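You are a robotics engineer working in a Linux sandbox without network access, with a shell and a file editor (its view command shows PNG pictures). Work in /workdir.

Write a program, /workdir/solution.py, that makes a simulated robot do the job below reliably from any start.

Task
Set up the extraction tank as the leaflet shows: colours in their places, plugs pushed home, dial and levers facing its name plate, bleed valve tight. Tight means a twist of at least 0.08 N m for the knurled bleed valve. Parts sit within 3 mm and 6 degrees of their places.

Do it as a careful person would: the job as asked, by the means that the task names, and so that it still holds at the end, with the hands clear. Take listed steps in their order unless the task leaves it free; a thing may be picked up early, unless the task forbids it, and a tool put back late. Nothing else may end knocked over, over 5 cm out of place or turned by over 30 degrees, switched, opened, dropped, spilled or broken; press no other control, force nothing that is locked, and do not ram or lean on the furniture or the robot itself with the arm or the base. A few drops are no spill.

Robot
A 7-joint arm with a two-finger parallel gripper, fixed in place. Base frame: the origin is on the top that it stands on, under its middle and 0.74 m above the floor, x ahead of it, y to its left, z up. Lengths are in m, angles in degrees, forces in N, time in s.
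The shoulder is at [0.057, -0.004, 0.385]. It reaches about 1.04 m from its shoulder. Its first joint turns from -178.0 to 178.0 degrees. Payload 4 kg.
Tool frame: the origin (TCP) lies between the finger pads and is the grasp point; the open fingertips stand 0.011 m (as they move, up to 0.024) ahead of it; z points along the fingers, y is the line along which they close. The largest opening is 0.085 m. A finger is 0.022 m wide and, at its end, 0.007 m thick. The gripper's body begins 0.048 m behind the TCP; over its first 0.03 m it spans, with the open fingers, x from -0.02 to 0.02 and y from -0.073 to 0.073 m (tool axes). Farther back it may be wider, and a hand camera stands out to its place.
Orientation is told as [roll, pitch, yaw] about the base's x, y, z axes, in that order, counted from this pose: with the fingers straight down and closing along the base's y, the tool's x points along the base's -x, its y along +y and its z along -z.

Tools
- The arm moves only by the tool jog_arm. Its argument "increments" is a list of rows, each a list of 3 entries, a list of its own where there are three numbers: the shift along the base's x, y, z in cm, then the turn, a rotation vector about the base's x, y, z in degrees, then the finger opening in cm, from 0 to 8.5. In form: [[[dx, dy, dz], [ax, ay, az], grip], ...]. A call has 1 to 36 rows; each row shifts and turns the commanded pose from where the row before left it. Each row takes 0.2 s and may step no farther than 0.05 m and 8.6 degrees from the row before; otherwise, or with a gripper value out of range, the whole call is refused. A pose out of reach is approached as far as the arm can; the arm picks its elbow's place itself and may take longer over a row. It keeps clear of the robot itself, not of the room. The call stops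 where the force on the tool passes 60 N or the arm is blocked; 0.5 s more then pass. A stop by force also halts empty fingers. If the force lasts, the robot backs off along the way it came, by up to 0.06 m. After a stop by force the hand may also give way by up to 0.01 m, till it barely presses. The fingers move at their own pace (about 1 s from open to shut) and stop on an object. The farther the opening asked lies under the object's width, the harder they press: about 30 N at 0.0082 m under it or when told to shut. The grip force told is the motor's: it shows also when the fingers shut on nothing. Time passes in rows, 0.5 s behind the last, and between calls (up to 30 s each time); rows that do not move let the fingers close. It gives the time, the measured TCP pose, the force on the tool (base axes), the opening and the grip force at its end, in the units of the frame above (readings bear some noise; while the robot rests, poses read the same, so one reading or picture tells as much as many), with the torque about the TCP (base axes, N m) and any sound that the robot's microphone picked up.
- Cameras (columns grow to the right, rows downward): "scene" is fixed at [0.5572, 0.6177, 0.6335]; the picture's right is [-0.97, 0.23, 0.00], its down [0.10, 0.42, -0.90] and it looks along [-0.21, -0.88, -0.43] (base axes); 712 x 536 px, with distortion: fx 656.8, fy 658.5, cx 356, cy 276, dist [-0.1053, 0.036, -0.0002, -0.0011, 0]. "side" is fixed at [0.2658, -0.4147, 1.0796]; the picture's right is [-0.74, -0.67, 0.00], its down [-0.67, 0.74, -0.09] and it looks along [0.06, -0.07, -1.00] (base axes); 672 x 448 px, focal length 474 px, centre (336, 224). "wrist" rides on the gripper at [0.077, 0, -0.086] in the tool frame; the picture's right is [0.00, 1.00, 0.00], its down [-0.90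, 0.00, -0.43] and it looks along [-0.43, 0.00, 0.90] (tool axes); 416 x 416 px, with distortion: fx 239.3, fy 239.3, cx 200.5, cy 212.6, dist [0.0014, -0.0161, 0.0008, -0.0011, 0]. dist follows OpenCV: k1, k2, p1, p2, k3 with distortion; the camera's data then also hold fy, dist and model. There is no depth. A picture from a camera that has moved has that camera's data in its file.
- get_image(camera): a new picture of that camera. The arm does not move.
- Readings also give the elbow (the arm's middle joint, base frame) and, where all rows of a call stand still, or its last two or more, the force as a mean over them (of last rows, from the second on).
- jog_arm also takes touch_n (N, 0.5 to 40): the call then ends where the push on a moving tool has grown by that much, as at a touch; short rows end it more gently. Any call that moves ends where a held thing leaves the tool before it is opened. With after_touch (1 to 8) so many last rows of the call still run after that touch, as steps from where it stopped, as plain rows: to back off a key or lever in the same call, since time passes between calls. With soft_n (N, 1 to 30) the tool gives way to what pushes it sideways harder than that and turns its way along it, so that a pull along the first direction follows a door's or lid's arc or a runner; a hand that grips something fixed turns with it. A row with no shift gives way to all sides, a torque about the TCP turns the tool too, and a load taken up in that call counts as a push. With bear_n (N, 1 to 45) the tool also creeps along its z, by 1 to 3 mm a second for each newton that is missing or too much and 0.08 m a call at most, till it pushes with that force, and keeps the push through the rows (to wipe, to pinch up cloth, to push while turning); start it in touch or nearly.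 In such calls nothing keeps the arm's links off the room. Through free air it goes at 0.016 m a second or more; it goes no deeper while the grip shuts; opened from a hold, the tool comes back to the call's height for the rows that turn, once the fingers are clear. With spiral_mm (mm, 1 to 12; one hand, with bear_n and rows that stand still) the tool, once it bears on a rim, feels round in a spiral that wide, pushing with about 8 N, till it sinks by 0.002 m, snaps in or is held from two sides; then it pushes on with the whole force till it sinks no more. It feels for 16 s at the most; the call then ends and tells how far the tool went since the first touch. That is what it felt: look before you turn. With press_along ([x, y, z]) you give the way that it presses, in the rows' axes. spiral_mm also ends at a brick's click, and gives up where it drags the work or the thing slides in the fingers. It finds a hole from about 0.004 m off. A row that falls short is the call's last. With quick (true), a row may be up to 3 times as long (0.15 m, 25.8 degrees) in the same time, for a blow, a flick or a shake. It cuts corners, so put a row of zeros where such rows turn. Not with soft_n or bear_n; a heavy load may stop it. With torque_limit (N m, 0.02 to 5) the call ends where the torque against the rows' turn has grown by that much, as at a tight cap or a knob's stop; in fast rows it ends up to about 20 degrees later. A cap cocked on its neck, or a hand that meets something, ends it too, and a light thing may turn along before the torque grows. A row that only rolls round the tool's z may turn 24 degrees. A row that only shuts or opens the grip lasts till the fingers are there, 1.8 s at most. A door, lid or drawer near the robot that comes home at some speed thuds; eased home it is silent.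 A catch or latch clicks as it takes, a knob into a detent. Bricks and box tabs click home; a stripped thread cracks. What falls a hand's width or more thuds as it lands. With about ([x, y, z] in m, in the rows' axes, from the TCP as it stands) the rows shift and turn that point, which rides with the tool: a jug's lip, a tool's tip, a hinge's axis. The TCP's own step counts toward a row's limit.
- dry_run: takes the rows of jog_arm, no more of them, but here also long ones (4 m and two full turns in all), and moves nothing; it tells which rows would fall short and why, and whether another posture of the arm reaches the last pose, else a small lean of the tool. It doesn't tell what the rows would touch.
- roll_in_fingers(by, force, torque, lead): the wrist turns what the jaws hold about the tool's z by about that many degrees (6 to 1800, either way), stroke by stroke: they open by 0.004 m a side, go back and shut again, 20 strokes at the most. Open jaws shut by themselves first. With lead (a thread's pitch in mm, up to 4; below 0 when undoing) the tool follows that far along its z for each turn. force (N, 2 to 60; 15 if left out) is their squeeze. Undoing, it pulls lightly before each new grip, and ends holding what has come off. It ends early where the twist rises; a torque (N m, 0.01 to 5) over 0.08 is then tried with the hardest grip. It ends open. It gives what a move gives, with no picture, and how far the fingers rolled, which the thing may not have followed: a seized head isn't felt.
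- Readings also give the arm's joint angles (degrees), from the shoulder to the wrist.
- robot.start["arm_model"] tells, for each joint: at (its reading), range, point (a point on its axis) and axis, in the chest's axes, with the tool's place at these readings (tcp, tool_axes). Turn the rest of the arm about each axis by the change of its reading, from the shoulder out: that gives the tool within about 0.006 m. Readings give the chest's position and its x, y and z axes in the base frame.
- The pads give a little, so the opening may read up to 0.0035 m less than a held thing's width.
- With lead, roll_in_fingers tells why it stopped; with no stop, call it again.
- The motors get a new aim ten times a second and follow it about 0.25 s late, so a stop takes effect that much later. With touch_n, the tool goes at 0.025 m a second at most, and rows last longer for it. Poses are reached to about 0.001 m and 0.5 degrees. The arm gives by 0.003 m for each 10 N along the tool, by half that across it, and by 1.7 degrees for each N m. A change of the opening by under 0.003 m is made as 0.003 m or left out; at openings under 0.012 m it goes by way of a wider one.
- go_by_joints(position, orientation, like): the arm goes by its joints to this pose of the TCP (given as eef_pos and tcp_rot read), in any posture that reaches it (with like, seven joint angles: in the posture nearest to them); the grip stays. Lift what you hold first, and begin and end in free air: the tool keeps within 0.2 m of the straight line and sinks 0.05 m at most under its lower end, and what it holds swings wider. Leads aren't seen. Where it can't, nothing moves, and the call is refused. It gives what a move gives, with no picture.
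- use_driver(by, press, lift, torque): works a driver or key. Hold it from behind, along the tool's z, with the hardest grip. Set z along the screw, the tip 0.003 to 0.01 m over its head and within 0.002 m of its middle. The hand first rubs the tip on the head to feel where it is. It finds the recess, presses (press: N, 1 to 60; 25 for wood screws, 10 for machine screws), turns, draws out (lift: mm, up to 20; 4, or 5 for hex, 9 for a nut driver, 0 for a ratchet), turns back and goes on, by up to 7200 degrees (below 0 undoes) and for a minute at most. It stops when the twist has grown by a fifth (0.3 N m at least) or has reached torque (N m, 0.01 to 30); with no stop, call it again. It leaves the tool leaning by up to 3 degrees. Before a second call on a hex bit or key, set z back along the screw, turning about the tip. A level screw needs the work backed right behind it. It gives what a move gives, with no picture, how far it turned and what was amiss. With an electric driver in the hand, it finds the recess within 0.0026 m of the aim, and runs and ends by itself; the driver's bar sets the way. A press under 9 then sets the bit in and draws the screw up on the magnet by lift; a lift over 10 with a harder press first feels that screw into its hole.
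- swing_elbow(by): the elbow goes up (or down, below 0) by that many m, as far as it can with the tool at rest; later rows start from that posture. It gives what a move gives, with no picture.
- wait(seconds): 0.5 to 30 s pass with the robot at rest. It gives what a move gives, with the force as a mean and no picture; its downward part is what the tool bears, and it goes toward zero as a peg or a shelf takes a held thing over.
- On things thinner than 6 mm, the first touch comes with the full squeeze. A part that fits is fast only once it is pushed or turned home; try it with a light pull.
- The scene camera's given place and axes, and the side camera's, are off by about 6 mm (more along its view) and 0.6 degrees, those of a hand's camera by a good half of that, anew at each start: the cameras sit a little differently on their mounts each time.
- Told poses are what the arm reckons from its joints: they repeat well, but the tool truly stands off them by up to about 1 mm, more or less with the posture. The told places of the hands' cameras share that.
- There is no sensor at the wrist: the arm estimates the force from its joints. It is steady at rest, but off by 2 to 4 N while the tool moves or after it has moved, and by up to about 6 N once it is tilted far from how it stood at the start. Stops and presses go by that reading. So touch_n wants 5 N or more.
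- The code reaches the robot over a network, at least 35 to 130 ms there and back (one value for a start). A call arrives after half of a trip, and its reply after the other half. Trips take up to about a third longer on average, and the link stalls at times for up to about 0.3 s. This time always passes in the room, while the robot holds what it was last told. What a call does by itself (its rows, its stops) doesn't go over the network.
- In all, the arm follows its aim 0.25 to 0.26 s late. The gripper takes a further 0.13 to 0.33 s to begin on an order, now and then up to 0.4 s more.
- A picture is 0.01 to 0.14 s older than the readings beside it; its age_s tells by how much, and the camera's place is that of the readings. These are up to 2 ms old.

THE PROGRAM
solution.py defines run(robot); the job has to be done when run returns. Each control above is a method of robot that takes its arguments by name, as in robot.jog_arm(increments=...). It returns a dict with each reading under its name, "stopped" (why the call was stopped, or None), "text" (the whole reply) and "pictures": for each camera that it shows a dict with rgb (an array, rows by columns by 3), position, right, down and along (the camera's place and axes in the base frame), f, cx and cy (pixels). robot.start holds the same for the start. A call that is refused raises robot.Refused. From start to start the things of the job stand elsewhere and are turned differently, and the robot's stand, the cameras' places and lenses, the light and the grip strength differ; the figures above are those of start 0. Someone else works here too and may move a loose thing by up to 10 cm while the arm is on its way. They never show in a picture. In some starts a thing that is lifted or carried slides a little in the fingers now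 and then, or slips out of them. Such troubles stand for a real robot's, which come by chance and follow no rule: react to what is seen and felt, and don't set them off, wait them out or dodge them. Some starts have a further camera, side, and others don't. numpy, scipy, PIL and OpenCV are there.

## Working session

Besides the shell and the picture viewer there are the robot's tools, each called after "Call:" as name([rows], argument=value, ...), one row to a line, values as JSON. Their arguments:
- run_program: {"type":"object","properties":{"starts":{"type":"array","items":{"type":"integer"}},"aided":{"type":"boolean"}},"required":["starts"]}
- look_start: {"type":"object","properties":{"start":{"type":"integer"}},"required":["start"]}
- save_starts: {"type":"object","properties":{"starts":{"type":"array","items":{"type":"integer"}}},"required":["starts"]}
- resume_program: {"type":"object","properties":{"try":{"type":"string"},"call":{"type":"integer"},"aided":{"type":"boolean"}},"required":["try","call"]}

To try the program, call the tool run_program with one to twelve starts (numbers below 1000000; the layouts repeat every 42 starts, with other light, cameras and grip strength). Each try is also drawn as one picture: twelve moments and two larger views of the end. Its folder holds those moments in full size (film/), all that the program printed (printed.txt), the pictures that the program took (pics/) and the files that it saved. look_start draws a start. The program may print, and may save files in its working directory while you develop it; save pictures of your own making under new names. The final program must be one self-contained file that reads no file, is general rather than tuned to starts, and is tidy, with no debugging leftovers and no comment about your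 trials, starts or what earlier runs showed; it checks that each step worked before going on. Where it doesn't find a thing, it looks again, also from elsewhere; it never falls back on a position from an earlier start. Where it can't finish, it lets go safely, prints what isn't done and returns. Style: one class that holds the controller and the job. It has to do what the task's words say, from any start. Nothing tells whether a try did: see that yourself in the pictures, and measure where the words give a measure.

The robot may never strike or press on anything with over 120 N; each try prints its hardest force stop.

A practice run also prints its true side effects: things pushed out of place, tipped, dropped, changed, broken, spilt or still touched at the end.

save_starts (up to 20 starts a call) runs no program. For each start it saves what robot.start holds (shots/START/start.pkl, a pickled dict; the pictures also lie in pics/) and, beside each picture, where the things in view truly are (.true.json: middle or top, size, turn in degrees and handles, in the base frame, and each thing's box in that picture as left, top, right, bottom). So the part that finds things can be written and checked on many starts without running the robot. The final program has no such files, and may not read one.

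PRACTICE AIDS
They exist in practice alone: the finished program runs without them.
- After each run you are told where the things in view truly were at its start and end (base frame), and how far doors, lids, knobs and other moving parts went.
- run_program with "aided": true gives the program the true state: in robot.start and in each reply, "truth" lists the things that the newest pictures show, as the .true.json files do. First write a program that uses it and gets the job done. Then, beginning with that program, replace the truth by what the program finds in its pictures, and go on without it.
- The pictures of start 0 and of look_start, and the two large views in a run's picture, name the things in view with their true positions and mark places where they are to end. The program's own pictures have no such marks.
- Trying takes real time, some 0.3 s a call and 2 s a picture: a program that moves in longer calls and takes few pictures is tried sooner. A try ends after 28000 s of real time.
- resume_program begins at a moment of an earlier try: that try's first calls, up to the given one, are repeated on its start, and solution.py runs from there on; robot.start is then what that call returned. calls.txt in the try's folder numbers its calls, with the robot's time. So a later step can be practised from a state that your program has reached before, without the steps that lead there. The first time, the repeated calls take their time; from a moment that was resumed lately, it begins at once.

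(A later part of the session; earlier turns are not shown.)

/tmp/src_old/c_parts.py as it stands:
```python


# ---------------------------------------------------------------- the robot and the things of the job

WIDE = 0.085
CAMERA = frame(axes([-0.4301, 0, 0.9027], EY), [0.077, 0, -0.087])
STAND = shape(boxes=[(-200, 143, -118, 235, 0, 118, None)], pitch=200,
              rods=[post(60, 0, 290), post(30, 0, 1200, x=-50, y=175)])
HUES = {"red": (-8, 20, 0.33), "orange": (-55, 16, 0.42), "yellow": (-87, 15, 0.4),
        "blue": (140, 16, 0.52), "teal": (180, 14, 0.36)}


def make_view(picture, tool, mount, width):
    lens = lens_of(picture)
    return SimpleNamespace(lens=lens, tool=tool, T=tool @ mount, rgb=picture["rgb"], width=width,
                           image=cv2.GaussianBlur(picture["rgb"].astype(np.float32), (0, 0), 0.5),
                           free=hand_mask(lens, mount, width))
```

```bash
cd /workdir && cat src/c_parts.py src/c_plan.py
```

```text
# ---------------------------------------------------------------- the robot's and the job's shapes (mm)

def attitudes(*groups):
    """Rotations in which a body may rest, from groups of (yaw step, tip angle, rolls)."""
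    return np.concatenate([
        (turn(EZ, np.arange(0, 360, step))[:, None] @ turn(EX, tip) @ turn(EZ, np.array(rolls))).reshape(-1, 3, 3)
        for step, tip, rolls in groups])


def halo(x, y, colour="table"):
    """Patches of the ground's colour round a body."""
    return [(p, EZ * x * y / 15, colour) for a, b in rim_lines(x, y, 0) for p in stations(a, b, 25)]


def hold(width, contacts, closing=None, cost=0, flat=False, skew=0):
    """A way to grip: the points midway between the pads, and the closing line (None: any across z).

    A flat hold is for a part that lies on the table; a skewed one turns the part as the fingers shut.
    """
    span = width / np.cos(np.radians(skew)) + 26 * abs(np.tan(np.radians(skew)))
    return SimpleNamespace(width=width * MM, span=span * MM, contacts=np.array(contacts, float) * MM,
                           closing=closing, cost=cost, flat=flat, skew=skew)


def bar(width, length, z0, z1):
    """Holds across a bar along x: square to it, or skewed for where the arm can't get square to it."""
    heights = np.arange(z0, z1, 1.5)
    return [hold(width, field(np.arange(-length, length + 1, 4), 0, heights), EY)] + [
        hold(width, field(0, 0, heights), turn(EZ, skew) @ EY, 10 + abs(skew) / 3, skew=skew)
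        for skew in (-40, -30, -20, -10, 10, 20, 30, 40)]


def shank(width, z0, z1):
    return hold(width, stations((0, 0, z0), (0, 0, z1), 1))


def lengthwise(length, radius):
    return hold(length, field(*[np.linspace(-0.7, 0.7, 5) * radius] * 2, length / 2), EZ, 10)


def small(**details):
    return shape(**{"slack": np.array([5, 5, 5, 15, 15, 15]), "round": True, "small": True,
                    "twofold": False, "shy": (), **details})


def large(**details):
    return shape(**{"slack": np.array([20, 20, 0.01, 0.01, 0.01, 10]), "round": False, "small": False,
                    "twofold": False, "shy": (), "rests": attitudes((20, 0, [0])), "pitch": 4, **details})


def tube(colour):
    return small(
        rods=[post(9, 0, 50, "grey"), post(9.02, 30, 48.2, colour)], holes=[(0, 0, 2, 50, 8)],
        mark=(colour, [0, 0, 39], 7), heights=np.arange(9, 50, 7), foot=9 * MM, berths=[9], berth_depth=18,
        rests=attitudes((360, 0, [0]), (20, 90, [0]), (45, 60, [0]), (45, 105, [0])),
        holds=[shank(18, 3, 50), lengthwise(50, 9)])


def cartridge(colour):
    return small(
        rods=[post(2.85, 0, 9, "white"), post(9.25, 12, 69.8, "white"), post(9.3, 42.8, 64.8, colour),
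              post(11.1, 69.8, 71)], holes=[(0, 0, 35, 71, 8)],
        mark=(colour, [0, 0, 54], 7), heights=np.arange(10, 75, 7), foot=3 * MM, berths=[9.3], berth_depth=18,
        rests=attitudes((360, 0, [0]), (60, 15, [0]), (20, 88, [0]), (30, 70, [0]), (30, 106, [0])),
        holds=[shank(18.6, 13, 68), lengthwise(71, 3)])


def leaflet():
    up = turn(EX, 63.3) @ EY

    def on(x, s):
        return np.array([x, -96, 0]) + s * up

    face = 1000 * np.cross(EX, up)
    return large(
        lines=[(on(*a[:2]), on(*b[:2])) for edges in ((-210, 210, 0, 297), (77, 195, 14, 85))
               for a, b in box_lines((*edges, 0, 0))[:4]],
        glass=[(-212, 212, on(0, s)[1] - 2, 100, 0, on(0, s + 24.75)[2]) for s in np.arange(12) * 24.75],
        patches=[(on(x, s), face, "grey") for x in (-195, -70, 65, 203) for s in (7, 40, 90, 180)]
        + [(on(x, s), face, "teal") for x in (85, 110, 136, 160, 187) for s in (22, 72)]
        + [((x, -111, 0), 1000 * EZ, "table") for x in np.linspace(-200, 200, 15)],
        mark=("teal", on(136, 50), 20), heights=[45])


ROW = (-46, 0, 46)
COLOURS = ("red", "yellow", "blue")
STOPCOCK = small(
    rods=[post(2.8, 0, 9, "white"), post(7.45, 9, 35, "white"), ((0, -6, 20.3), (0, -11.4, 20.3), 3.3, None)],
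    boxes=[(-1.6, 1.6, -19, -11.4, 12, 29.8, "orange")], holes=[(0, 0, 26, 35, 3)], round=False,
    mark=("orange", [0, -15, 21], 5), heights=np.arange(3, 40, 5), foot=3 * MM, berths=[3, 4.5], berth_depth=11,
    rests=attitudes((30, 0, [0]), (24, 90, [-75, 75, -130, 130])),
    holds=[shank(14.9, 9, 35), hold(26.4, stations((0, -5.8, 12), (0, -5.8, 30), 1), EY, 10), lengthwise(35, 4)]
    + [hold(26, stations((s * 2.4, -6.6, 12), (s * 2.4, -6.6, 30), 0.5), turn(EZ, -s * 18) @ EY, -4, flat=True) for s in (-1, 1)])
GAUGE = small(
    rods=[post(3.7, 0, 10.3), post(6.7, 10.3, 18.3), post(3.8, 18.3, 26),
          ((0, -9.8, 46), (0, 9.8, 46), 20.7, "black"), ((0, -10, 46), (0, -9.8, 46), 19.5, "white")],
    patches=[(r * n + z * EZ, 40 * (n - EZ), "yellow") for r, z in ((3.7, 6), (6.7, 14))
             for n in turn(EZ, np.arange(0, 360, 45)) @ EX], shy=("white", "yellow"),
    mark=("black", [0, 0, 46], 12), heights=[11, 20, 30, 45, 55], foot=4.5 * MM, berths=[4.5], berth_depth=11, round=False,
    rests=attitudes((30, 0, [0]), (30, 88, [0, 180]), (45, 40, [0, 180]), (30, 100, [-90, 90])),
    holds=[hold(19.8, field(np.arange(-12, 13, 4), 0, np.arange(32, 64, 2)), EY),
           hold(41.4, stations((0, -9, 46), (0, 9, 46), 1), EX, 6)])
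VALVE = small(
    rods=[post(4.5, 0, 16), post(12.6, 16, 29, "yellow")],
    mark=("yellow", [0, 0, 23], 8), heights=[6, 13, 22, 32], foot=4.8 * MM, berths=[4.5], berth_depth=11,
    rests=attitudes((360, 0, [0]), (360, 180, [0]), (30, 70, [0]), (30, 90, [0])), holds=[shank(25.4, 16, 29)])
TANK = large(
    boxes=[(-88, 88, -50, 50, 0, 9.5, "grey")], lines=rim_lines(88, 50, 72) + rim_lines(80, 42, 72),
    glass=[(-88, 88, y, y + 8, 9, 72) for y in (-50, 42)] + [(x, x + 8, -50, 50, 9, 72) for x in (-88, 80)],
    patches=halo(98, 60), mark=("grey", [0, 0, 9], 20), heights=[9], twofold=True)
RACK = large(
    boxes=[(-79, 79, -41, 41, 0, 3.5, "white"), (-66, 66, -16, 16, 3.5, 30, "white")],
    holes=[(x, 0, 3, 30, 9.8) for x in ROW], mark=("white", [0, 0, 15], 14), heights=[21],
    patches=halo(89, 51, "tinted") + [((x, 0, 30.1), 100 * EZ, "black") for x in ROW],
    slack=np.array([20, 20, 4, 2, 2, 10]), twofold=True, holds=bar(32, 40, 5, 30))
LID = large(
    boxes=[(-88, 88, -50, 50, 8, 16, "teal"), (-62, 62, -13, 13, 16, 30, "teal")], glass=[(-79, 79, -41, 41, 0, 8)],
    rods=[post(9.7, 16, 30, "yellow", x, 33) for x in (-66, 66)], mark=("teal", [0, 0, 20], 20), heights=[26],
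    holes=[(x, 0, 21, 30, 3.4) for x in ROW] + [(-66, 33, 19, 30, 5.3), (66, 33, 19, 30, 5.6)],
    slack=np.array([20, 20, 4, 2, 2, 10]),
    holds=bar(26, 32, 17, 30))
BOARD = large(
    boxes=[(-85, 85, -120, 120, 0, 6, "grey"), (-72, 72, -105, 50, 6, 20, "grey"), (-72, 72, 64, 106, 6, 24, "grey")],
    holes=[(x, y, 11, 20, 3.5) for x in (-50, 0, 50) for y in (28, -25)]
    + [(x, 85, 6, 24, 10) for x in (-50, 0, 50)] + [(x, -85, 9, 20, 5) for x in (-40, 40)],
    patches=halo(95, 130), mark=("grey", [0, 0, 15], 25), heights=[15])
STAND = large(boxes=[(-200, 143, -118, 235, 0, 118, "grey")], pitch=200,
              rods=[post(60, 0, 290), post(30, 0, 1200, x=-50, y=175)])
FINGERS = large(
    lines=[(np.multiply(a, [1, s, 1]), np.multiply(b, [1, s, 1])) for s in (-1, 1) for a, b in (
        ((-10, 42.47, 6), (-10, 42.47, -22)), ((-7, 42.82, 10), (7, 42.82, 10)), ((10.5, 44, 7.68), (10.5, 49, 7.68)),
        ((11, 44.49, 6), (11, 44.49, -23)), ((11, 49.54, 7), (11, 49.54, -23)), ((11, 45, -26.5), (11, 49, -26.5)))],
    patches=[((0, 0, 0), EZ, "grey")], pitch=1)
WALL = large(boxes=[(-1500, 1500, 220, 1000, 0, 2000, "grey")], pitch=1000)
UNSEEN = large(boxes=[(-1500, 1500, -1500, 1500, 0, 270, "grey")], pitch=1000)
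LARGE_THINGS = {"leaflet": leaflet(), "board": BOARD, "tank": TANK, "lid": LID, "rack": RACK}
SMALL_THINGS = {**{f"{c} cartridge": cartridge(c) for c in COLOURS}, "gauge": GAUGE, "valve": VALVE,
                **{f"{c} tube": tube(c) for c in COLOURS}, **{f"stopcock {k}": STOPCOCK for k in (1, 2, 3)}}
BODIES = {**LARGE_THINGS, **SMALL_THINGS}


# ---------------------------------------------------------------- choosing grips

WIDE = 0.085
FREE = 0.024          # round the hand while it travels
GAP = 4 * MM          # between a pad and a part while the fingers go round it


@lru_cache(None)
def finger_planes(width):
    """The faces (blocks, 6, 4) of the finger on the tool's +y side."""
    planes = [np.unique(ConvexHull(block).equations.round(7), axis=0) for block in hand_blocks(width)[1:10:2]]
    return np.array([np.resize(p, (6, 4)) for p in planes], np.float32)


def hand_room(poses, width, things):
    """How near the hand comes to the things at each of many poses; it may come nearer to the table."""
    width = round(width, 3)
    balls = placed(hand_balls(width), poses).astype(np.float32)
    room = np.minimum(clearance(balls, things, False), clearance(balls, []) + GAP)
    edges = [carry(t.T, t.body.points[::2 if t.body.small else 1]) for t in things
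             if np.linalg.norm(poses[:, :3, 3] - middle_of(t), axis=1).min() < t.body.size + 0.06]
    if edges:
        local = carry(inverse(poses).astype(np.float32), np.concatenate(edges).astype(np.float32))
        local[..., 1] = np.abs(local[..., 1])
        near = np.all(np.abs(local - [0, width / 2 + 0.015, -0.02]) < [0.022, 0.028, 0.052], -1)
        planes = finger_planes(width)
        depth = np.einsum("nk,bfk->nbf", local[near], planes[..., :3]) + planes[..., 3]
        np.minimum.at(room, np.nonzero(near)[0], depth.max(2).min(1))
    return room


def above_table(poses, width):
    """The tool poses, raised as far as it takes to keep the fingertips off the table."""
    lowest = carry(poses, hand_blocks(width)[:4].reshape(-1, 3))[..., 2].min(-1)
    return shifted(poses, np.maximum(-lowest, 0)[..., None] * EZ)


def grips(thing, hold):
    """Tool poses in a thing's frame that take it by a hold as it lies, and how poor each grip is."""
    down = -thing.T[2, :3]
    if hold.closing is not None:
        lines = np.array([hold.closing, -hold.closing])
    else:
        lines = turn(EZ, np.arange(0, 360, 15)) @ (EX if stands(thing) else unit(np.cross(EZ, down)))
    lines = lines[np.abs(lines @ down) < (0.55 if stands(thing) else 0.25 if hold.flat else 0.35)]
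    if hold.flat:
        lines = unit(lines - np.outer(lines @ down, down))[:2 * (abs(down[2]) < 0.15)]
    if not len(lines):
        return np.zeros((0, 4, 4)), np.zeros(0)
    plumb = -EZ if stands(thing) else down
    ahead = plumb - (lines @ plumb)[:, None] * lines
    tilts = np.arange(-60, 61, 15 if thing.body.small else 5)
    R = (axes(ahead, np.cross(lines, ahead))[:, None] @ turn(EY, tilts)).reshape(-1, 1, 1, 3, 3)
    tip, centre = finger_reach(hold.width), hold.contacts.mean(0)
    anchors = hold.contacts[spread_out(hold.contacts, -np.linalg.norm(hold.contacts - centre, axis=1),
                                       (3.5 if thing.body.small else 7.5) * MM, 24)]
    depths = np.array([-1, 2, 4, 7, 11, 16] if thing.body.small else [1, 3, 5, 7]) * MM
    poses = frame(R, anchors[:, None] - R[..., 2] * (tip - depths)[:, None]).reshape(-1, 4, 4)
    poses = inverse(thing.T) @ above_table(thing.T @ poses, hold.width)
    keys = np.c_[poses[:, :3, 3] / (2 * MM), poses[:, :3, 1:3].reshape(-1, 6) * 50]
    poses = poses[np.unique(keys.round(), axis=0, return_index=True)[1]]
    local = carry(inverse(poses).astype(np.float32), hold.contacts.astype(np.float32))
    inside = np.minimum(np.minimum(0.011 - np.abs(local[..., 0]), tip - local[..., 2]), local[..., 2] - tip + 0.03)
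    share = (inside > 0.5 * MM) / np.maximum((inside > 0.5 * MM).sum(1, keepdims=True), 1)
    pinch = share @ hold.contacts
    length = np.sqrt(12 * np.maximum(share @ np.sum(hold.contacts ** 2, 1) - np.sum(pinch ** 2, 1), 0))
    local = carry(inverse(poses).astype(np.float32), thing.body.points[::8].astype(np.float32))
    buried = np.max((tip - local[..., 2]) * (np.abs(local[..., 0]) < 0.014), 1)
    costs = (hold.cost + 1.2 * np.maximum(17 - length / MM, 0) + 2 * np.maximum(5.5 - inside.max(1) / MM, 0)
             + (0.06 if thing.body.small else 0.25) * np.linalg.norm(pinch - thing.body.middle, axis=1) / MM
             + 0.4 * np.maximum(buried / MM - 24, 0)
             + 0.3 * np.abs(between(poses[:, :3, 1], down) - 90) * (not stands(thing)))
    return poses[length > 3.5 * MM], costs[length > 3.5 * MM]


def tightness(room):
    """The cost of little room for the hand; without room it is past all others."""
    return np.where(room > 0.4 * MM, 4 * np.maximum(GAP - 0.2 * MM - room, 0) / MM + np.maximum(8 - room / MM, 0) / 4, 999)


def awkwardness(arm, poses, weight):
    """The cost of leaning the tool; out of reach it is past all others."""
    tilt = between(poses[..., :3, 2], -EZ)
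    return np.where(in_reach(arm, poses) & (tilt < 77), weight * tilt + 0.3 * np.maximum(tilt - 48, 0), 999)


def make_site(base, frames, depth=0.0, costs=0.0, push=0, screwed=False):
    """Where a thing may go: poses in the frame of a base (or the robot's), each so deep in a hole."""
    frames = np.reshape(frames, (-1, 4, 4))
    return SimpleNamespace(base=base, frames=frames, depth=depth, costs=np.zeros(len(frames)) + costs,
                           push=push, screwed=screwed)


def goals_of(site):
    return site.frames if site.base is None else site.base.T @ site.frames


def all_round(frames, step=15):
    return (np.reshape(frames, (-1, 1, 4, 4)) @ frame(turn(EZ, np.arange(0, 360, step)))).reshape(-1, 4, 4)


def room_to_take(thing, picks, width, others):
    """The least room that the hand has as it comes down round a thing to each of many poses."""
    room = hand_room(picks, width + 2 * GAP, [thing, *others])
    for rise, opening, things in ((0, width + MM, [thing]), (0.015, width + 2 * GAP, others), (0.035, width + 2 * GAP, others)):
        ok = room > 0
        if ok.any():
            found = hand_room(shifted(picks[ok], rise * EZ), opening, things)
            room[ok] = np.minimum(room[ok], found if rise else np.sign(found))
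    return room


def promising(totals, worst, test):
    """Pairs of a grip and a goal with their costs, sampled so as to avoid grips and goals that test badly."""
    totals, doubts, found = totals.copy(), np.random.default_rng(0).uniform(0, 3, totals.shape), []
    for _ in range(5):
        first = np.argsort(totals + doubts, axis=None)[:50]
        i, j = np.unravel_index(first[totals.flat[first] < worst], totals.shape)
        if len(i):
            costs = test(i, j)
            found += zip(totals[i, j] + costs, i, j)
            totals[i, j] = 999
            for row in np.unique(i):
                doubts[row] += min(costs[i == row].min(), 10) / 2
            for column in np.unique(j):
                doubts[:, column] += min(costs[j == column].min(), 10) / 4
    return sorted(found)


def best_move(arm, thing, site, others, worst, strain):
    """The best way to take a thing to a site with room for the hand, or None if all cost more than the worst.

    A thing that is held keeps its grip. strain gives the cost of the arm's posture at a tool pose.
    """
    goals, best, held = goals_of(site), None, thing.in_hand is not None
    for hold in [thing.hold] if held else thing.body.holds:
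        if hold.skew and site.base is not None:
            continue
        poses, costs = (inverse(thing.in_hand)[None], np.zeros(1)) if held else grips(thing, hold)
        costs = costs + awkwardness(arm, thing.T @ poses, 0.05)
        if site.screwed:
            costs[between(poses[:, :3, 2], -EZ) + np.linalg.norm(poses[:, :2, 3], axis=1) / MM > 1 + 4 * held] = 999
        keep = np.argsort(costs)[:min(np.sum(costs < worst), 300000 // len(goals))]
        poses, picks = poses[keep], thing.T @ poses[keep]
        settled = frame(turn(EZ, -hold.skew * (not held))) @ poses
        places = goals @ settled[:, None]
        turned = 3 - np.einsum("nmij,nij->nm", places[..., :3, :3], picks[:, :3, :3])
        pairs = costs[keep, None] + site.costs + awkwardness(arm, places, 0.15) + 0.7 * turned
        order, strains = np.argsort(pairs.min(1, initial=999))[:2400], {}
        for chunk in np.split(order, np.arange(40, len(order), 40)):
            chunk = chunk[pairs[chunk].min(1, initial=999) < worst - 3]
            if not len(chunk):
                break
            totals = pairs[chunk]
            if not held:
                totals += tightness(room_to_take(thing, picks[chunk], hold.span, others))[:, None]
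            for cost, i, j in promising(totals, worst - 1, lambda i, j: tightness(
                    hand_room(places[chunk[i], j], hold.width + GAP, others))):
                i = chunk[i]
                if cost < worst - 1 and i not in strains:
                    strains[i] = 0 if held else strain(picks[i])
                if cost + strains.get(i, 999) < worst - 1:
                    cost += strains[i] + strain(places[i, j])
                    if cost < worst:
                        best = SimpleNamespace(thing=thing, hold=hold, grip=poses[i], settled=settled[i],
                                               site=site, goal=j, cost=cost)
                        worst = cost
    return best
```

```bash
cd /workdir && cat src/d_motion.py src/e_see.py
```

```text
# ---------------------------------------------------------------- the job

class Stuck(Exception):
    """The job can't go on."""


class Slipped(Exception):
    """The held part has left the fingers."""


class TankJob:
    """The arm's controller and the job that it does."""

    def __init__(self, robot):
        self.robot = robot
        self.arm = measure_arm(robot.start)
        self.chance = np.random.default_rng(0)
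        self.mount, self.camera_offsets, self.cast = CAMERA, [], np.zeros(2, np.float32)
        self.top = None
        self.things = {"stand": make_thing(STAND, frame(), "stand")}
        self.assembly = []
        self.held = None
        self.dead_ends = []
        self.close_views = []
        self.set_aside = []
        self.opening = WIDE
        self.aim = None
        self.note(robot.start)

    # ------------------------------------------------------------ moving

    def note(self, reply):
        self.reply, self.joints, self.width = reply, np.array(reply["joint angles"]), reply["width"]
        self.tool = frame(Rotation.from_euler("xyz", reply["tcp_rot"], degrees=True).as_matrix() @ DOWN,
                          reply["eef_pos"])
        if self.aim is None or reply["stopped"] or np.any(np.greater(gap(self.aim, self.tool), (2 * MM, 1.2))):
            self.aim = self.tool
        if self.held:
            self.held.T = self.tool @ self.held.in_hand
            self.held.fast |= "snap" in reply["text"].partition("heard")[2]
            if "left the tool" in (reply["stopped"] or "") or self.width < self.opening + 2 * MM:
                raise Slipped
        return reply

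    def line(self, T, step=0.02, **options):
        """Moves the tool straight to a pose."""
        shift, twist = T[:3, 3] - self.aim[:3, 3], rotvec(T[:3, :3] @ self.aim[:3, :3].T)
        n = int(np.clip(np.ceil(max(np.linalg.norm(shift) / step, np.linalg.norm(twist) / 7)), 1, 36))
        self.aim = T
        row = [list(shift / n * 100), list(twist / n), self.opening * 100]
        return self.note(self.robot.jog_arm(increments=[row] * n, **options))

    def set_opening(self, opening):
        opening = float(np.clip(opening, 0, WIDE))
        if opening != self.opening:
            self.opening = opening
            self.line(self.aim)

    def press(self, force, rows=4, **options):
        """Pushes the tool straight down with a force."""
        still = [[0, 0, 0], [0, 0, 0], self.opening * 100]
        self.aim = None
        return self.note(self.robot.jog_arm(increments=[still] * rows, bear_n=force, press_along=[0, 0, -1], **options))

    def besides(self, thing):
        return [other for other in self.things.values() if other is not thing]

    def obstacles(self):
        return self.besides(self.held)

    def load_balls(self):
        """Balls in the tool's frame that cover the hand and what it holds."""
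        balls = hand_balls(round(self.width, 3))
        if self.held:
            balls = np.r_[balls, placed(body_balls(self.held.body), self.held.in_hand[None])[0]]
        return balls

    def load_room(self, poses):
        return clearance(placed(self.load_balls(), poses), self.obstacles())

    def arm_room(self, joints):
        return clearance(arm_balls(self.arm, joints), self.obstacles())

    def good_postures(self, T):
        """Joint angles that reach a pose with room for the links, and the cost of each."""
        swings = np.array([0, -12, 12, -25, 25, -40, 40, -55, 55])
        found = postures(self.arm, T, swings)
        spare = np.minimum(found - self.arm.range[:, 0], self.arm.range[:, 1] - found)
        spare[:, 3] += 6
        cost = (0.6 * np.tile(np.abs(swings), 2) + 0.1 * np.abs(found[:, 4]) + 2 * np.maximum(22 - spare.min(1), 0)
                + 2 * np.maximum(18 - np.abs(found[:, 5]), 0) + 60 * (found[:, 5] < 0))
        good = (spare.min(1) > 7) & in_reach(self.arm, T)
        if good.any():
            good[good] = self.arm_room(found[good]) > 0.024
        return found[good], cost[good]

    def strain(self, T):
        """The cost of the arm's posture as it comes down to a pose."""
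        if any(np.all(np.less(gap(T, other), (0.015, 20))) for other in self.dead_ends):
            return 999
        return 0.12 * max(self.good_postures(shifted(T, rise * EZ))[1].min(initial=9999) for rise in (0, 0.05))

    def over(self, T):
        """The lowest pose straight over the given one at which the hand and its load are in free air."""
        poses = shifted(T, np.arange(0, 0.2, 0.006)[:, None] * EZ)
        rise = np.minimum(self.load_room(poses), FREE).argmax()
        return pulled_in(self.arm, poses[rise]) if rise else T

    def leg_is_clear(self, start, end, margins):
        """Whether the links and the hand keep their margins on the way between two postures."""
        sweep = np.linalg.norm(np.diff(arm_balls(self.arm, np.linspace(start, end, 5)), axis=0), axis=-1).sum(0).max()
        path = np.linspace(start, end, int(sweep / 0.012 + np.abs(end - start)[4:].max() / 3) + 3)
        return self.arm_room(path).min() > margins[0] and self.load_room(forward(self.arm, path)[2]).min() > margins[1]

    def raised(self, joints, lift):
        T = shifted(forward(self.arm, joints[None])[2][0], lift * EZ)
        found = postures(self.arm, pulled_in(self.arm, T), np.arange(-60, 61, 5))
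        return found[np.abs(found - joints).sum(1).argmin()]

    def route(self, end):
        """Joint angles to pass on the way to the given ones, or None."""
        start, middle = self.joints, (self.joints + end) / 2
        both = np.array([start, end])
        margins = [min(FREE, room.min()) - 4 * MM
                   for room in (self.arm_room(both), self.load_room(forward(self.arm, both)[2]))]
        ways = [[]]
        for lift in (0.04, 0.08, 0.14, 0.22, 0.32):
            a, b, m = (self.raised(q, lift) for q in (start, end, middle))
            ways += [[m], [a], [b], [a, b], [a, m, b]]
        for way in ways:
            stops = [start, *way, end]
            inside = all(np.all((q > self.arm.range[:, 0] + 2) & (q < self.arm.range[:, 1] - 2)) for q in way)
            if inside and all(self.leg_is_clear(a, b, margins) for a, b in zip(stops, stops[1:])):
                return [q for a, b in zip(stops, stops[1:]) for q in straight_legs(self.arm, a, b)]
        return None

    def swing_to(self, T):
        """Takes the tool by the joints to a pose in free air; tells whether it got there."""
        ends, costs = self.good_postures(T)
        for end in ends[np.argsort(costs + 0.15 * np.abs(ends - self.joints).max(1))[:4]]:
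            stops = self.route(end)
            if stops is None:
                continue
            poses = [*forward(self.arm, np.array(stops))[2][:-1], T]
            try:
                for pose, joints in zip(poses, stops):
                    self.aim = pose
                    angles = Rotation.from_matrix(pose[:3, :3] @ DOWN).as_euler("xyz", degrees=True)
                    self.note(self.robot.go_by_joints(
                        position=list(pose[:3, 3]), orientation=list(angles), like=list(joints)))
                    if self.reply["stopped"]:
                        return False
            except self.robot.Refused:
                self.aim = self.tool
                continue
            return True
        return False

    def travel(self, T):
        """Takes the tool straight up into free air, across and straight down to a pose; tells whether it got there."""
        start, end = self.over(self.aim), self.over(T)
        if start is not self.aim:
            self.line(start)
        return self.swing_to(end) and (end is T or not self.line(T)["stopped"])
    # ------------------------------------------------------------ looking

    def shoot(self):
        """Takes a picture with the hand camera."""
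        picture = self.robot.get_image(camera="wrist")["pictures"]["wrist"]
        told = told_camera(picture)
        self.camera_offsets.append(told[:3, 3] - spot(self.tool, CAMERA[:3, 3]))
        self.tool = shifted(told, -np.median(self.camera_offsets, 0)) @ inverse(CAMERA)
        if self.held:
            self.held.T = self.tool @ self.held.in_hand
        view = make_view(picture, self.tool, self.mount, self.width)
        view.maps = colour_maps(view, self.cast)
        return view

    def look_at(self, point, distance, tilts=(0, 15, 30), unlike=(), side=None, yaw=None, thing=None):
        """Pictures a point or thing, if possible from a side, at a yaw or unlike other views: a list of one or none."""
        tilt, bearing, spin = field(tilts, np.arange(0, 360, 30), np.arange(0, 360, 30)).T
        keep = (tilt > 0) | (bearing == 0)
        R = turn(EZ, bearing[keep]) @ turn(EY, 180 - tilt[keep]) @ turn(EZ, spin[keep])
        sight = R[:, :, 2]
        tools = frame(R @ turn(EX, -8), point - distance * sight) @ inverse(self.mount)
        cost = 0.25 * np.linalg.norm(rotvec(tools[:, :3, :3] @ self.tool[:3, :3].T), axis=1)
        cost += 100 * np.linalg.norm(tools[:, :3, 3] - self.tool[:3, 3], axis=1)
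        cost += 1.5 * np.maximum(between(tools[:, :3, 2], -EZ) - 35, 0)
        for view in unlike:
            cost += 3 * np.maximum(38 - between(sight, point - view.T[:3, 3]), 0)
        if side is not None:
            cost += between(-sight, side)
        if yaw is not None:
            cost += np.abs(wrap(lean_and_yaw(tools[:, :3, :3])[1] - yaw))
        if thing is not None and thing.body.small:
            eyes, which = np.unique((point - distance * sight).round(4), axis=0, return_inverse=True)
            cost += 120 * np.array([hidden_share(thing, self.besides(thing), eye) for eye in eyes])[which.ravel()]
        tries = 0
        for k in np.argsort(cost + 1000 * ~in_reach(self.arm, tools))[:200]:
            if self.load_room(tools[k:k + 1])[0] >= FREE and self.good_postures(tools[k])[1].min(initial=999) < 60:
                if self.travel(tools[k]):
                    return [self.shoot()]
                tries += 1
                if tries == 4:
                    break
        return []

    def search(self, name, views, centre, radius, least=0.72):
        """Searches the views for a thing round a centre, and tells whether it is plain to see."""
        thing = self.things.get(name)
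        others = [other for other in self.besides(thing) if not (self.is_fitted(thing) and self.is_fitted(other))]
        found = []
        for breadth in (5, 16) if views else ():
            found += candidates(BODIES[name], views, others, centre, radius, self.top, self.chance, breadth)[:1]
            if not found or not 0.4 < found[0].merit < 1:
                break
        best = max(found, key=lambda t: t.merit, default=None)
        if best is None or best.merit < least:
            return False
        thing = self.things.setdefault(name, make_thing(best.body, best.T, name))
        old, thing.T, thing.merit = thing.T, best.T, best.merit
        if thing.body.twofold and thing.T[:3, 0] @ old[:3, 0] < 0:
            thing.T = thing.T @ frame(turn(EZ, 180))
        self.follow(thing, old)
        return True

    def is_fitted(self, thing):
        return any(member is thing for member in self.assembly)

    def follow(self, thing, old):
        """Moves the rest of the assembly along with a member that has a new pose."""
        if self.is_fitted(thing):
            change = thing.T @ inverse(old)
            for member in self.assembly:
                member.T = member.T if member is thing else change @ member.T

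    def survey(self):
        """Finds all the things of the job, and how the camera sits on the hand."""
        ahead = table_heading(self.robot.start["pictures"]["scene"])
        self.line(shifted(self.aim, max(0.34 - self.aim[2, 3], 0) * EZ), 0.04)
        self.things["unseen"] = make_thing(UNSEEN, frame())
        outlooks = [turn(EZ, ahead + aside) @ EX * reach for reach, aside in
                    ((0.58, 0), (0.78, -8), (0.42, 22), (0.62, -28), (0.75, 18), (0.4, -20), (0.6, 40))]
        views = []

        def find_from_above(names):
            while True:
                if len(views) >= 3:
                    self.cast = colour_cast(views)
                    for view in views:
                        view.T, view.maps = view.tool @ self.mount, colour_maps(view, self.cast)
                    self.top = table_top(views)
                    unseen = self.things.pop("unseen", None)
                    names = [n for n in names if not self.search(
                        n, views, turn(EZ, ahead) @ EX * 0.55, 0.6, 0.8 if outlooks else 0.6)]
                    if unseen and "leaflet" in names:
                        self.things["unseen"] = unseen
                    if not names:
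                        return
                if not outlooks:
                    raise Stuck(f"can't find the {names[0]}")
                point = outlooks.pop(0)
                views.extend(self.look_at(point, 0.49, (0, 15, 25), side=EZ - unit(point) * (np.linalg.norm(point) - 0.5)))

        find_from_above(["leaflet", "board"])
        along = heading(self.things["board"].T[:3, 0])
        along += 90 * round(wrap(heading(self.things["leaflet"].T[:3, 0]) - along) / 90)
        self.things["wall"] = make_thing(WALL, frame(turn(EZ, along)), "wall")
        near = self.calibrate_on_board(views)
        find_from_above(["tank", "lid", "rack"])
        self.find_small_things(near)
        self.find_name_plate()

    def calibrate_on_board(self, far_views):
        """Pictures the board from all round with the hand turned; the views are the result."""
        board, views = self.things["board"], []
        centre, ahead = middle_of(board), heading(board.T[:3, 3])
        for yaw, bearing, distance in ((20, 0, 0.33), (80, 90, 0.25), (140, 135, 0.3), (-160, 180, 0.25),
                                       (-100, 270, 0.3), (-40, 315, 0.25)):
            out = turn(EZ, ahead + bearing) @ EX
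            views += self.look_at(centre + 0.04 * out, distance, (10, 20, 30), side=EZ + 0.4 * out, yaw=ahead + yaw)
        own_view = SimpleNamespace(**vars(views[0]))
        own_view.image, own_view.free = np.median([v.image for v in views + far_views], 0), np.ones_like(own_view.free)
        fingers, steps = make_thing(FINGERS, own_view.tool), np.arange(-10, 10, 0.6) * MM
        seen = slide_onto_edges(fingers, own_view, field(steps, steps, 1.5 * steps[::2]) @ own_view.T[:3, :3].T)
        first, trials = inverse(seen.T) @ own_view.T, []
        for flip in (0, 180):
            for _ in range(3):
                trial = make_thing(BOARD, board.T @ frame(turn(EZ, flip), self.chance.normal(size=3) * [3 * MM, 3 * MM, 0]))
                mount = calibrate(views + far_views, trial, first, own_view, fingers)
                trials.append((support(trial, views, []), trial.T, mount))
        _, board.T, self.mount = max(trials, key=lambda trial: trial[0])
        for view in views:
            view.T = view.tool @ self.mount
        return views

    def find_small_things(self, views):
        """Searches the board and the table round it, with more views as long as something is missing."""
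        centre = self.things["board"].T[:3, 3]
        for bearings in ((), (0, 120, 240), (60, 180, 300)):
            for bearing in bearings:
                views = views + self.look_at(centre + turn(EZ, bearing) @ EX * 0.15, 0.27)
            for name in SMALL_THINGS:
                if name not in self.things:
                    self.search(name, views, centre, 0.3)
            if all(name in self.things for name in SMALL_THINGS):
                return

    def find_name_plate(self):
        """Turns the tank's frame so that its name plate is on the -y side."""
        tank, contrast = self.locate("tank"), 0
        for side in (1, -1) * 3:
            views = self.look_at(middle_of(tank), 0.25, (30, 40), side=EZ + side * tank.T[:3, 1])
            if views and self.confirm(tank, views):
                contrast += plate_side(tank, views)
            else:
                self.locate("tank")
            if abs(contrast) > 0.4:
                tank.T = tank.T @ frame(turn(EZ, 180 * (contrast < 0)))
                self.assembly.append(tank)
                return
        raise Stuck("can't see the name plate")

    def confirm(self, thing, views):
        """Fits a thing to close views, and tells whether they show it about where it was."""
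        others, old = self.besides(thing), thing.T
        slack = thing.body.slack * (0.6 if thing.body.small else 0.4)
        if self.is_fitted(thing):
            slack[2:5] = 0.001
        fit(thing, views, others, slack)
        thing.merit = hop(thing, views, others, slack, self.chance, 5)
        if thing.merit < (0.6 if thing.body.small else 0.7):
            thing.T = old
            return thing.body.small and self.search(thing.name, views, middle_of(thing) * [1, 1, 0], 0.06, 0.75)
        self.follow(thing, old)
        if thing.body.small and thing.merit < 1.0:
            self.search(thing.name, views, middle_of(thing) * [1, 1, 0], 0.06, thing.merit + 0.03)
        return True

    def check_round(self, centre, radius, views, but):
        """Sees that the loose things round a place are still where they were."""
        for other in self.loose():
            if other is not but and np.linalg.norm(middle_of(other) - centre) < radius:
                if not self.confirm(other, views):
                    self.search(other.name, views, centre * [1, 1, 0], 0.15, 0.8)

    def hunt(self, name):
        """Searches for a thing that isn't where it was: round that place, then all over the table."""
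        thing = self.things.get(name)
        if self.is_fitted(thing):
            thing = self.things["lid" if self.is_fitted(self.things["lid"]) else "tank"]
            name = thing.name
        last = middle_of(thing or self.things["board"]) * [1, 1, 0]
        level = thing.T[2, 3] if self.is_fitted(thing) else 0
        steps = np.arange(-0.9, 0.91, 0.2)
        places = field(steps, steps, 0)
        places = places[(inset(self.top, places) > 0) & (np.abs(np.linalg.norm(places, axis=1) - 0.55) < 0.35)
                        & (carry(inverse(self.things["leaflet"].T), places)[:, 1] < -0.1)]
        for centre in [last, *places[np.argsort(np.linalg.norm(places - last, axis=1))]]:
            views = []
            for _ in range(3 if centre is last else 2):
                views += self.look_at(centre + level * EZ, 0.3, unlike=views, yaw=lean_and_yaw(self.tool[:3, :3])[1] + 60)
            if self.search(name, views, centre + level * EZ, 0.22):
                self.check_round(centre, 0.13, views, self.things[name])
                return
        raise Stuck(f"can't find the {name}")

    def look_closely(self, thing):
        """Finds a thing's pose, and that of its loose neighbours, from two close views; tells whether it is there."""
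        distance = 0.17 if thing.body.small else 0.23
        front = 2 * EZ - thing.T[:3, 1] if thing.body is GAUGE else None
        views = self.look_at(middle_of(thing), distance, (15, 25), side=front, thing=thing)
        views += self.look_at(middle_of(thing), distance, (15, 25, 35), unlike=views, thing=thing)
        self.close_views = views
        if not (views and self.confirm(thing, views)):
            return False
        self.check_round(middle_of(thing), 0.08, views, thing)
        return True

    def locate(self, name):
        """The thing of that name, with its pose from close views, wherever it has got to."""
        for _ in range(3):
            if name in self.things and self.look_closely(self.things[name]):
                return self.things[name]
            self.hunt(name)
        raise Stuck(f"can't make out the {name}")

    def loose(self):
        return [t for t in self.things.values() if t.body.small and not self.is_fitted(t) and t is not self.held]

    def check_load(self):
        """Pictures the held thing and finds how it lies in the fingers; the view is the result."""
        view, thing = self.shoot(), self.held
        others, basis, expected = self.besides(thing), axes(thing.T[:3, 2], self.tool[:3, 1]), thing.in_hand
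        fit(thing, [view], others, [0.1, 0.2, 0.2, 0.2, 0.1, 0.2], (2, 2), basis)
        best, thing.merit = thing.T, support(thing, [view], others)

        def attempt(shift, twist, gain):
            thing.T = self.tool @ frame(turn(EY, twist), shift) @ expected
            fit(thing, [view], others, [0.4, 1, 1, 3, 1, 3 if thing.body.small else 1], (4, 3, 2, 2, 1.5), basis)
            return support(thing, [view], others) - gain, gain, thing.T

        downs = unit(np.array([thing.hung, -self.tool[2, :3]]) * [1, 0, 1])
        trials = [attempt(far * MM * down, twist, 0.12) for down in downs[:1 + (between(*downs) > 15)]
                  for far in (3, 6, 9, 12, 16) for twist in (0, -7, 7)]
        if max([thing.merit] + [t[0] + t[1] for t in trials]) < 0.42:
            trials += [attempt(s * [5 * MM, 0, 5 * MM], 20 * s[1], 0.2) for s in self.chance.normal(size=(60, 3))]
        score, gain, T = max(trials, key=lambda trial: trial[0])
        if score > thing.merit:
            best, thing.merit = T, score + gain
        thing.T, thing.in_hand, thing.hung = best, inverse(self.tool) @ best, downs[1]
        return view

    def touch_up(self, thing, view):
        """Corrects a standing thing's place by the little that one view can be trusted with; tells whether it is there."""
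        old, others = thing.T, self.besides(thing)
        fit(thing, [view], others, [0.5, 0.5, 0.001, 0.001, 0.001, 0.2], (3, 2, 2))
        self.follow(thing, old)
        return support(thing, [view], others) > 0.27
```

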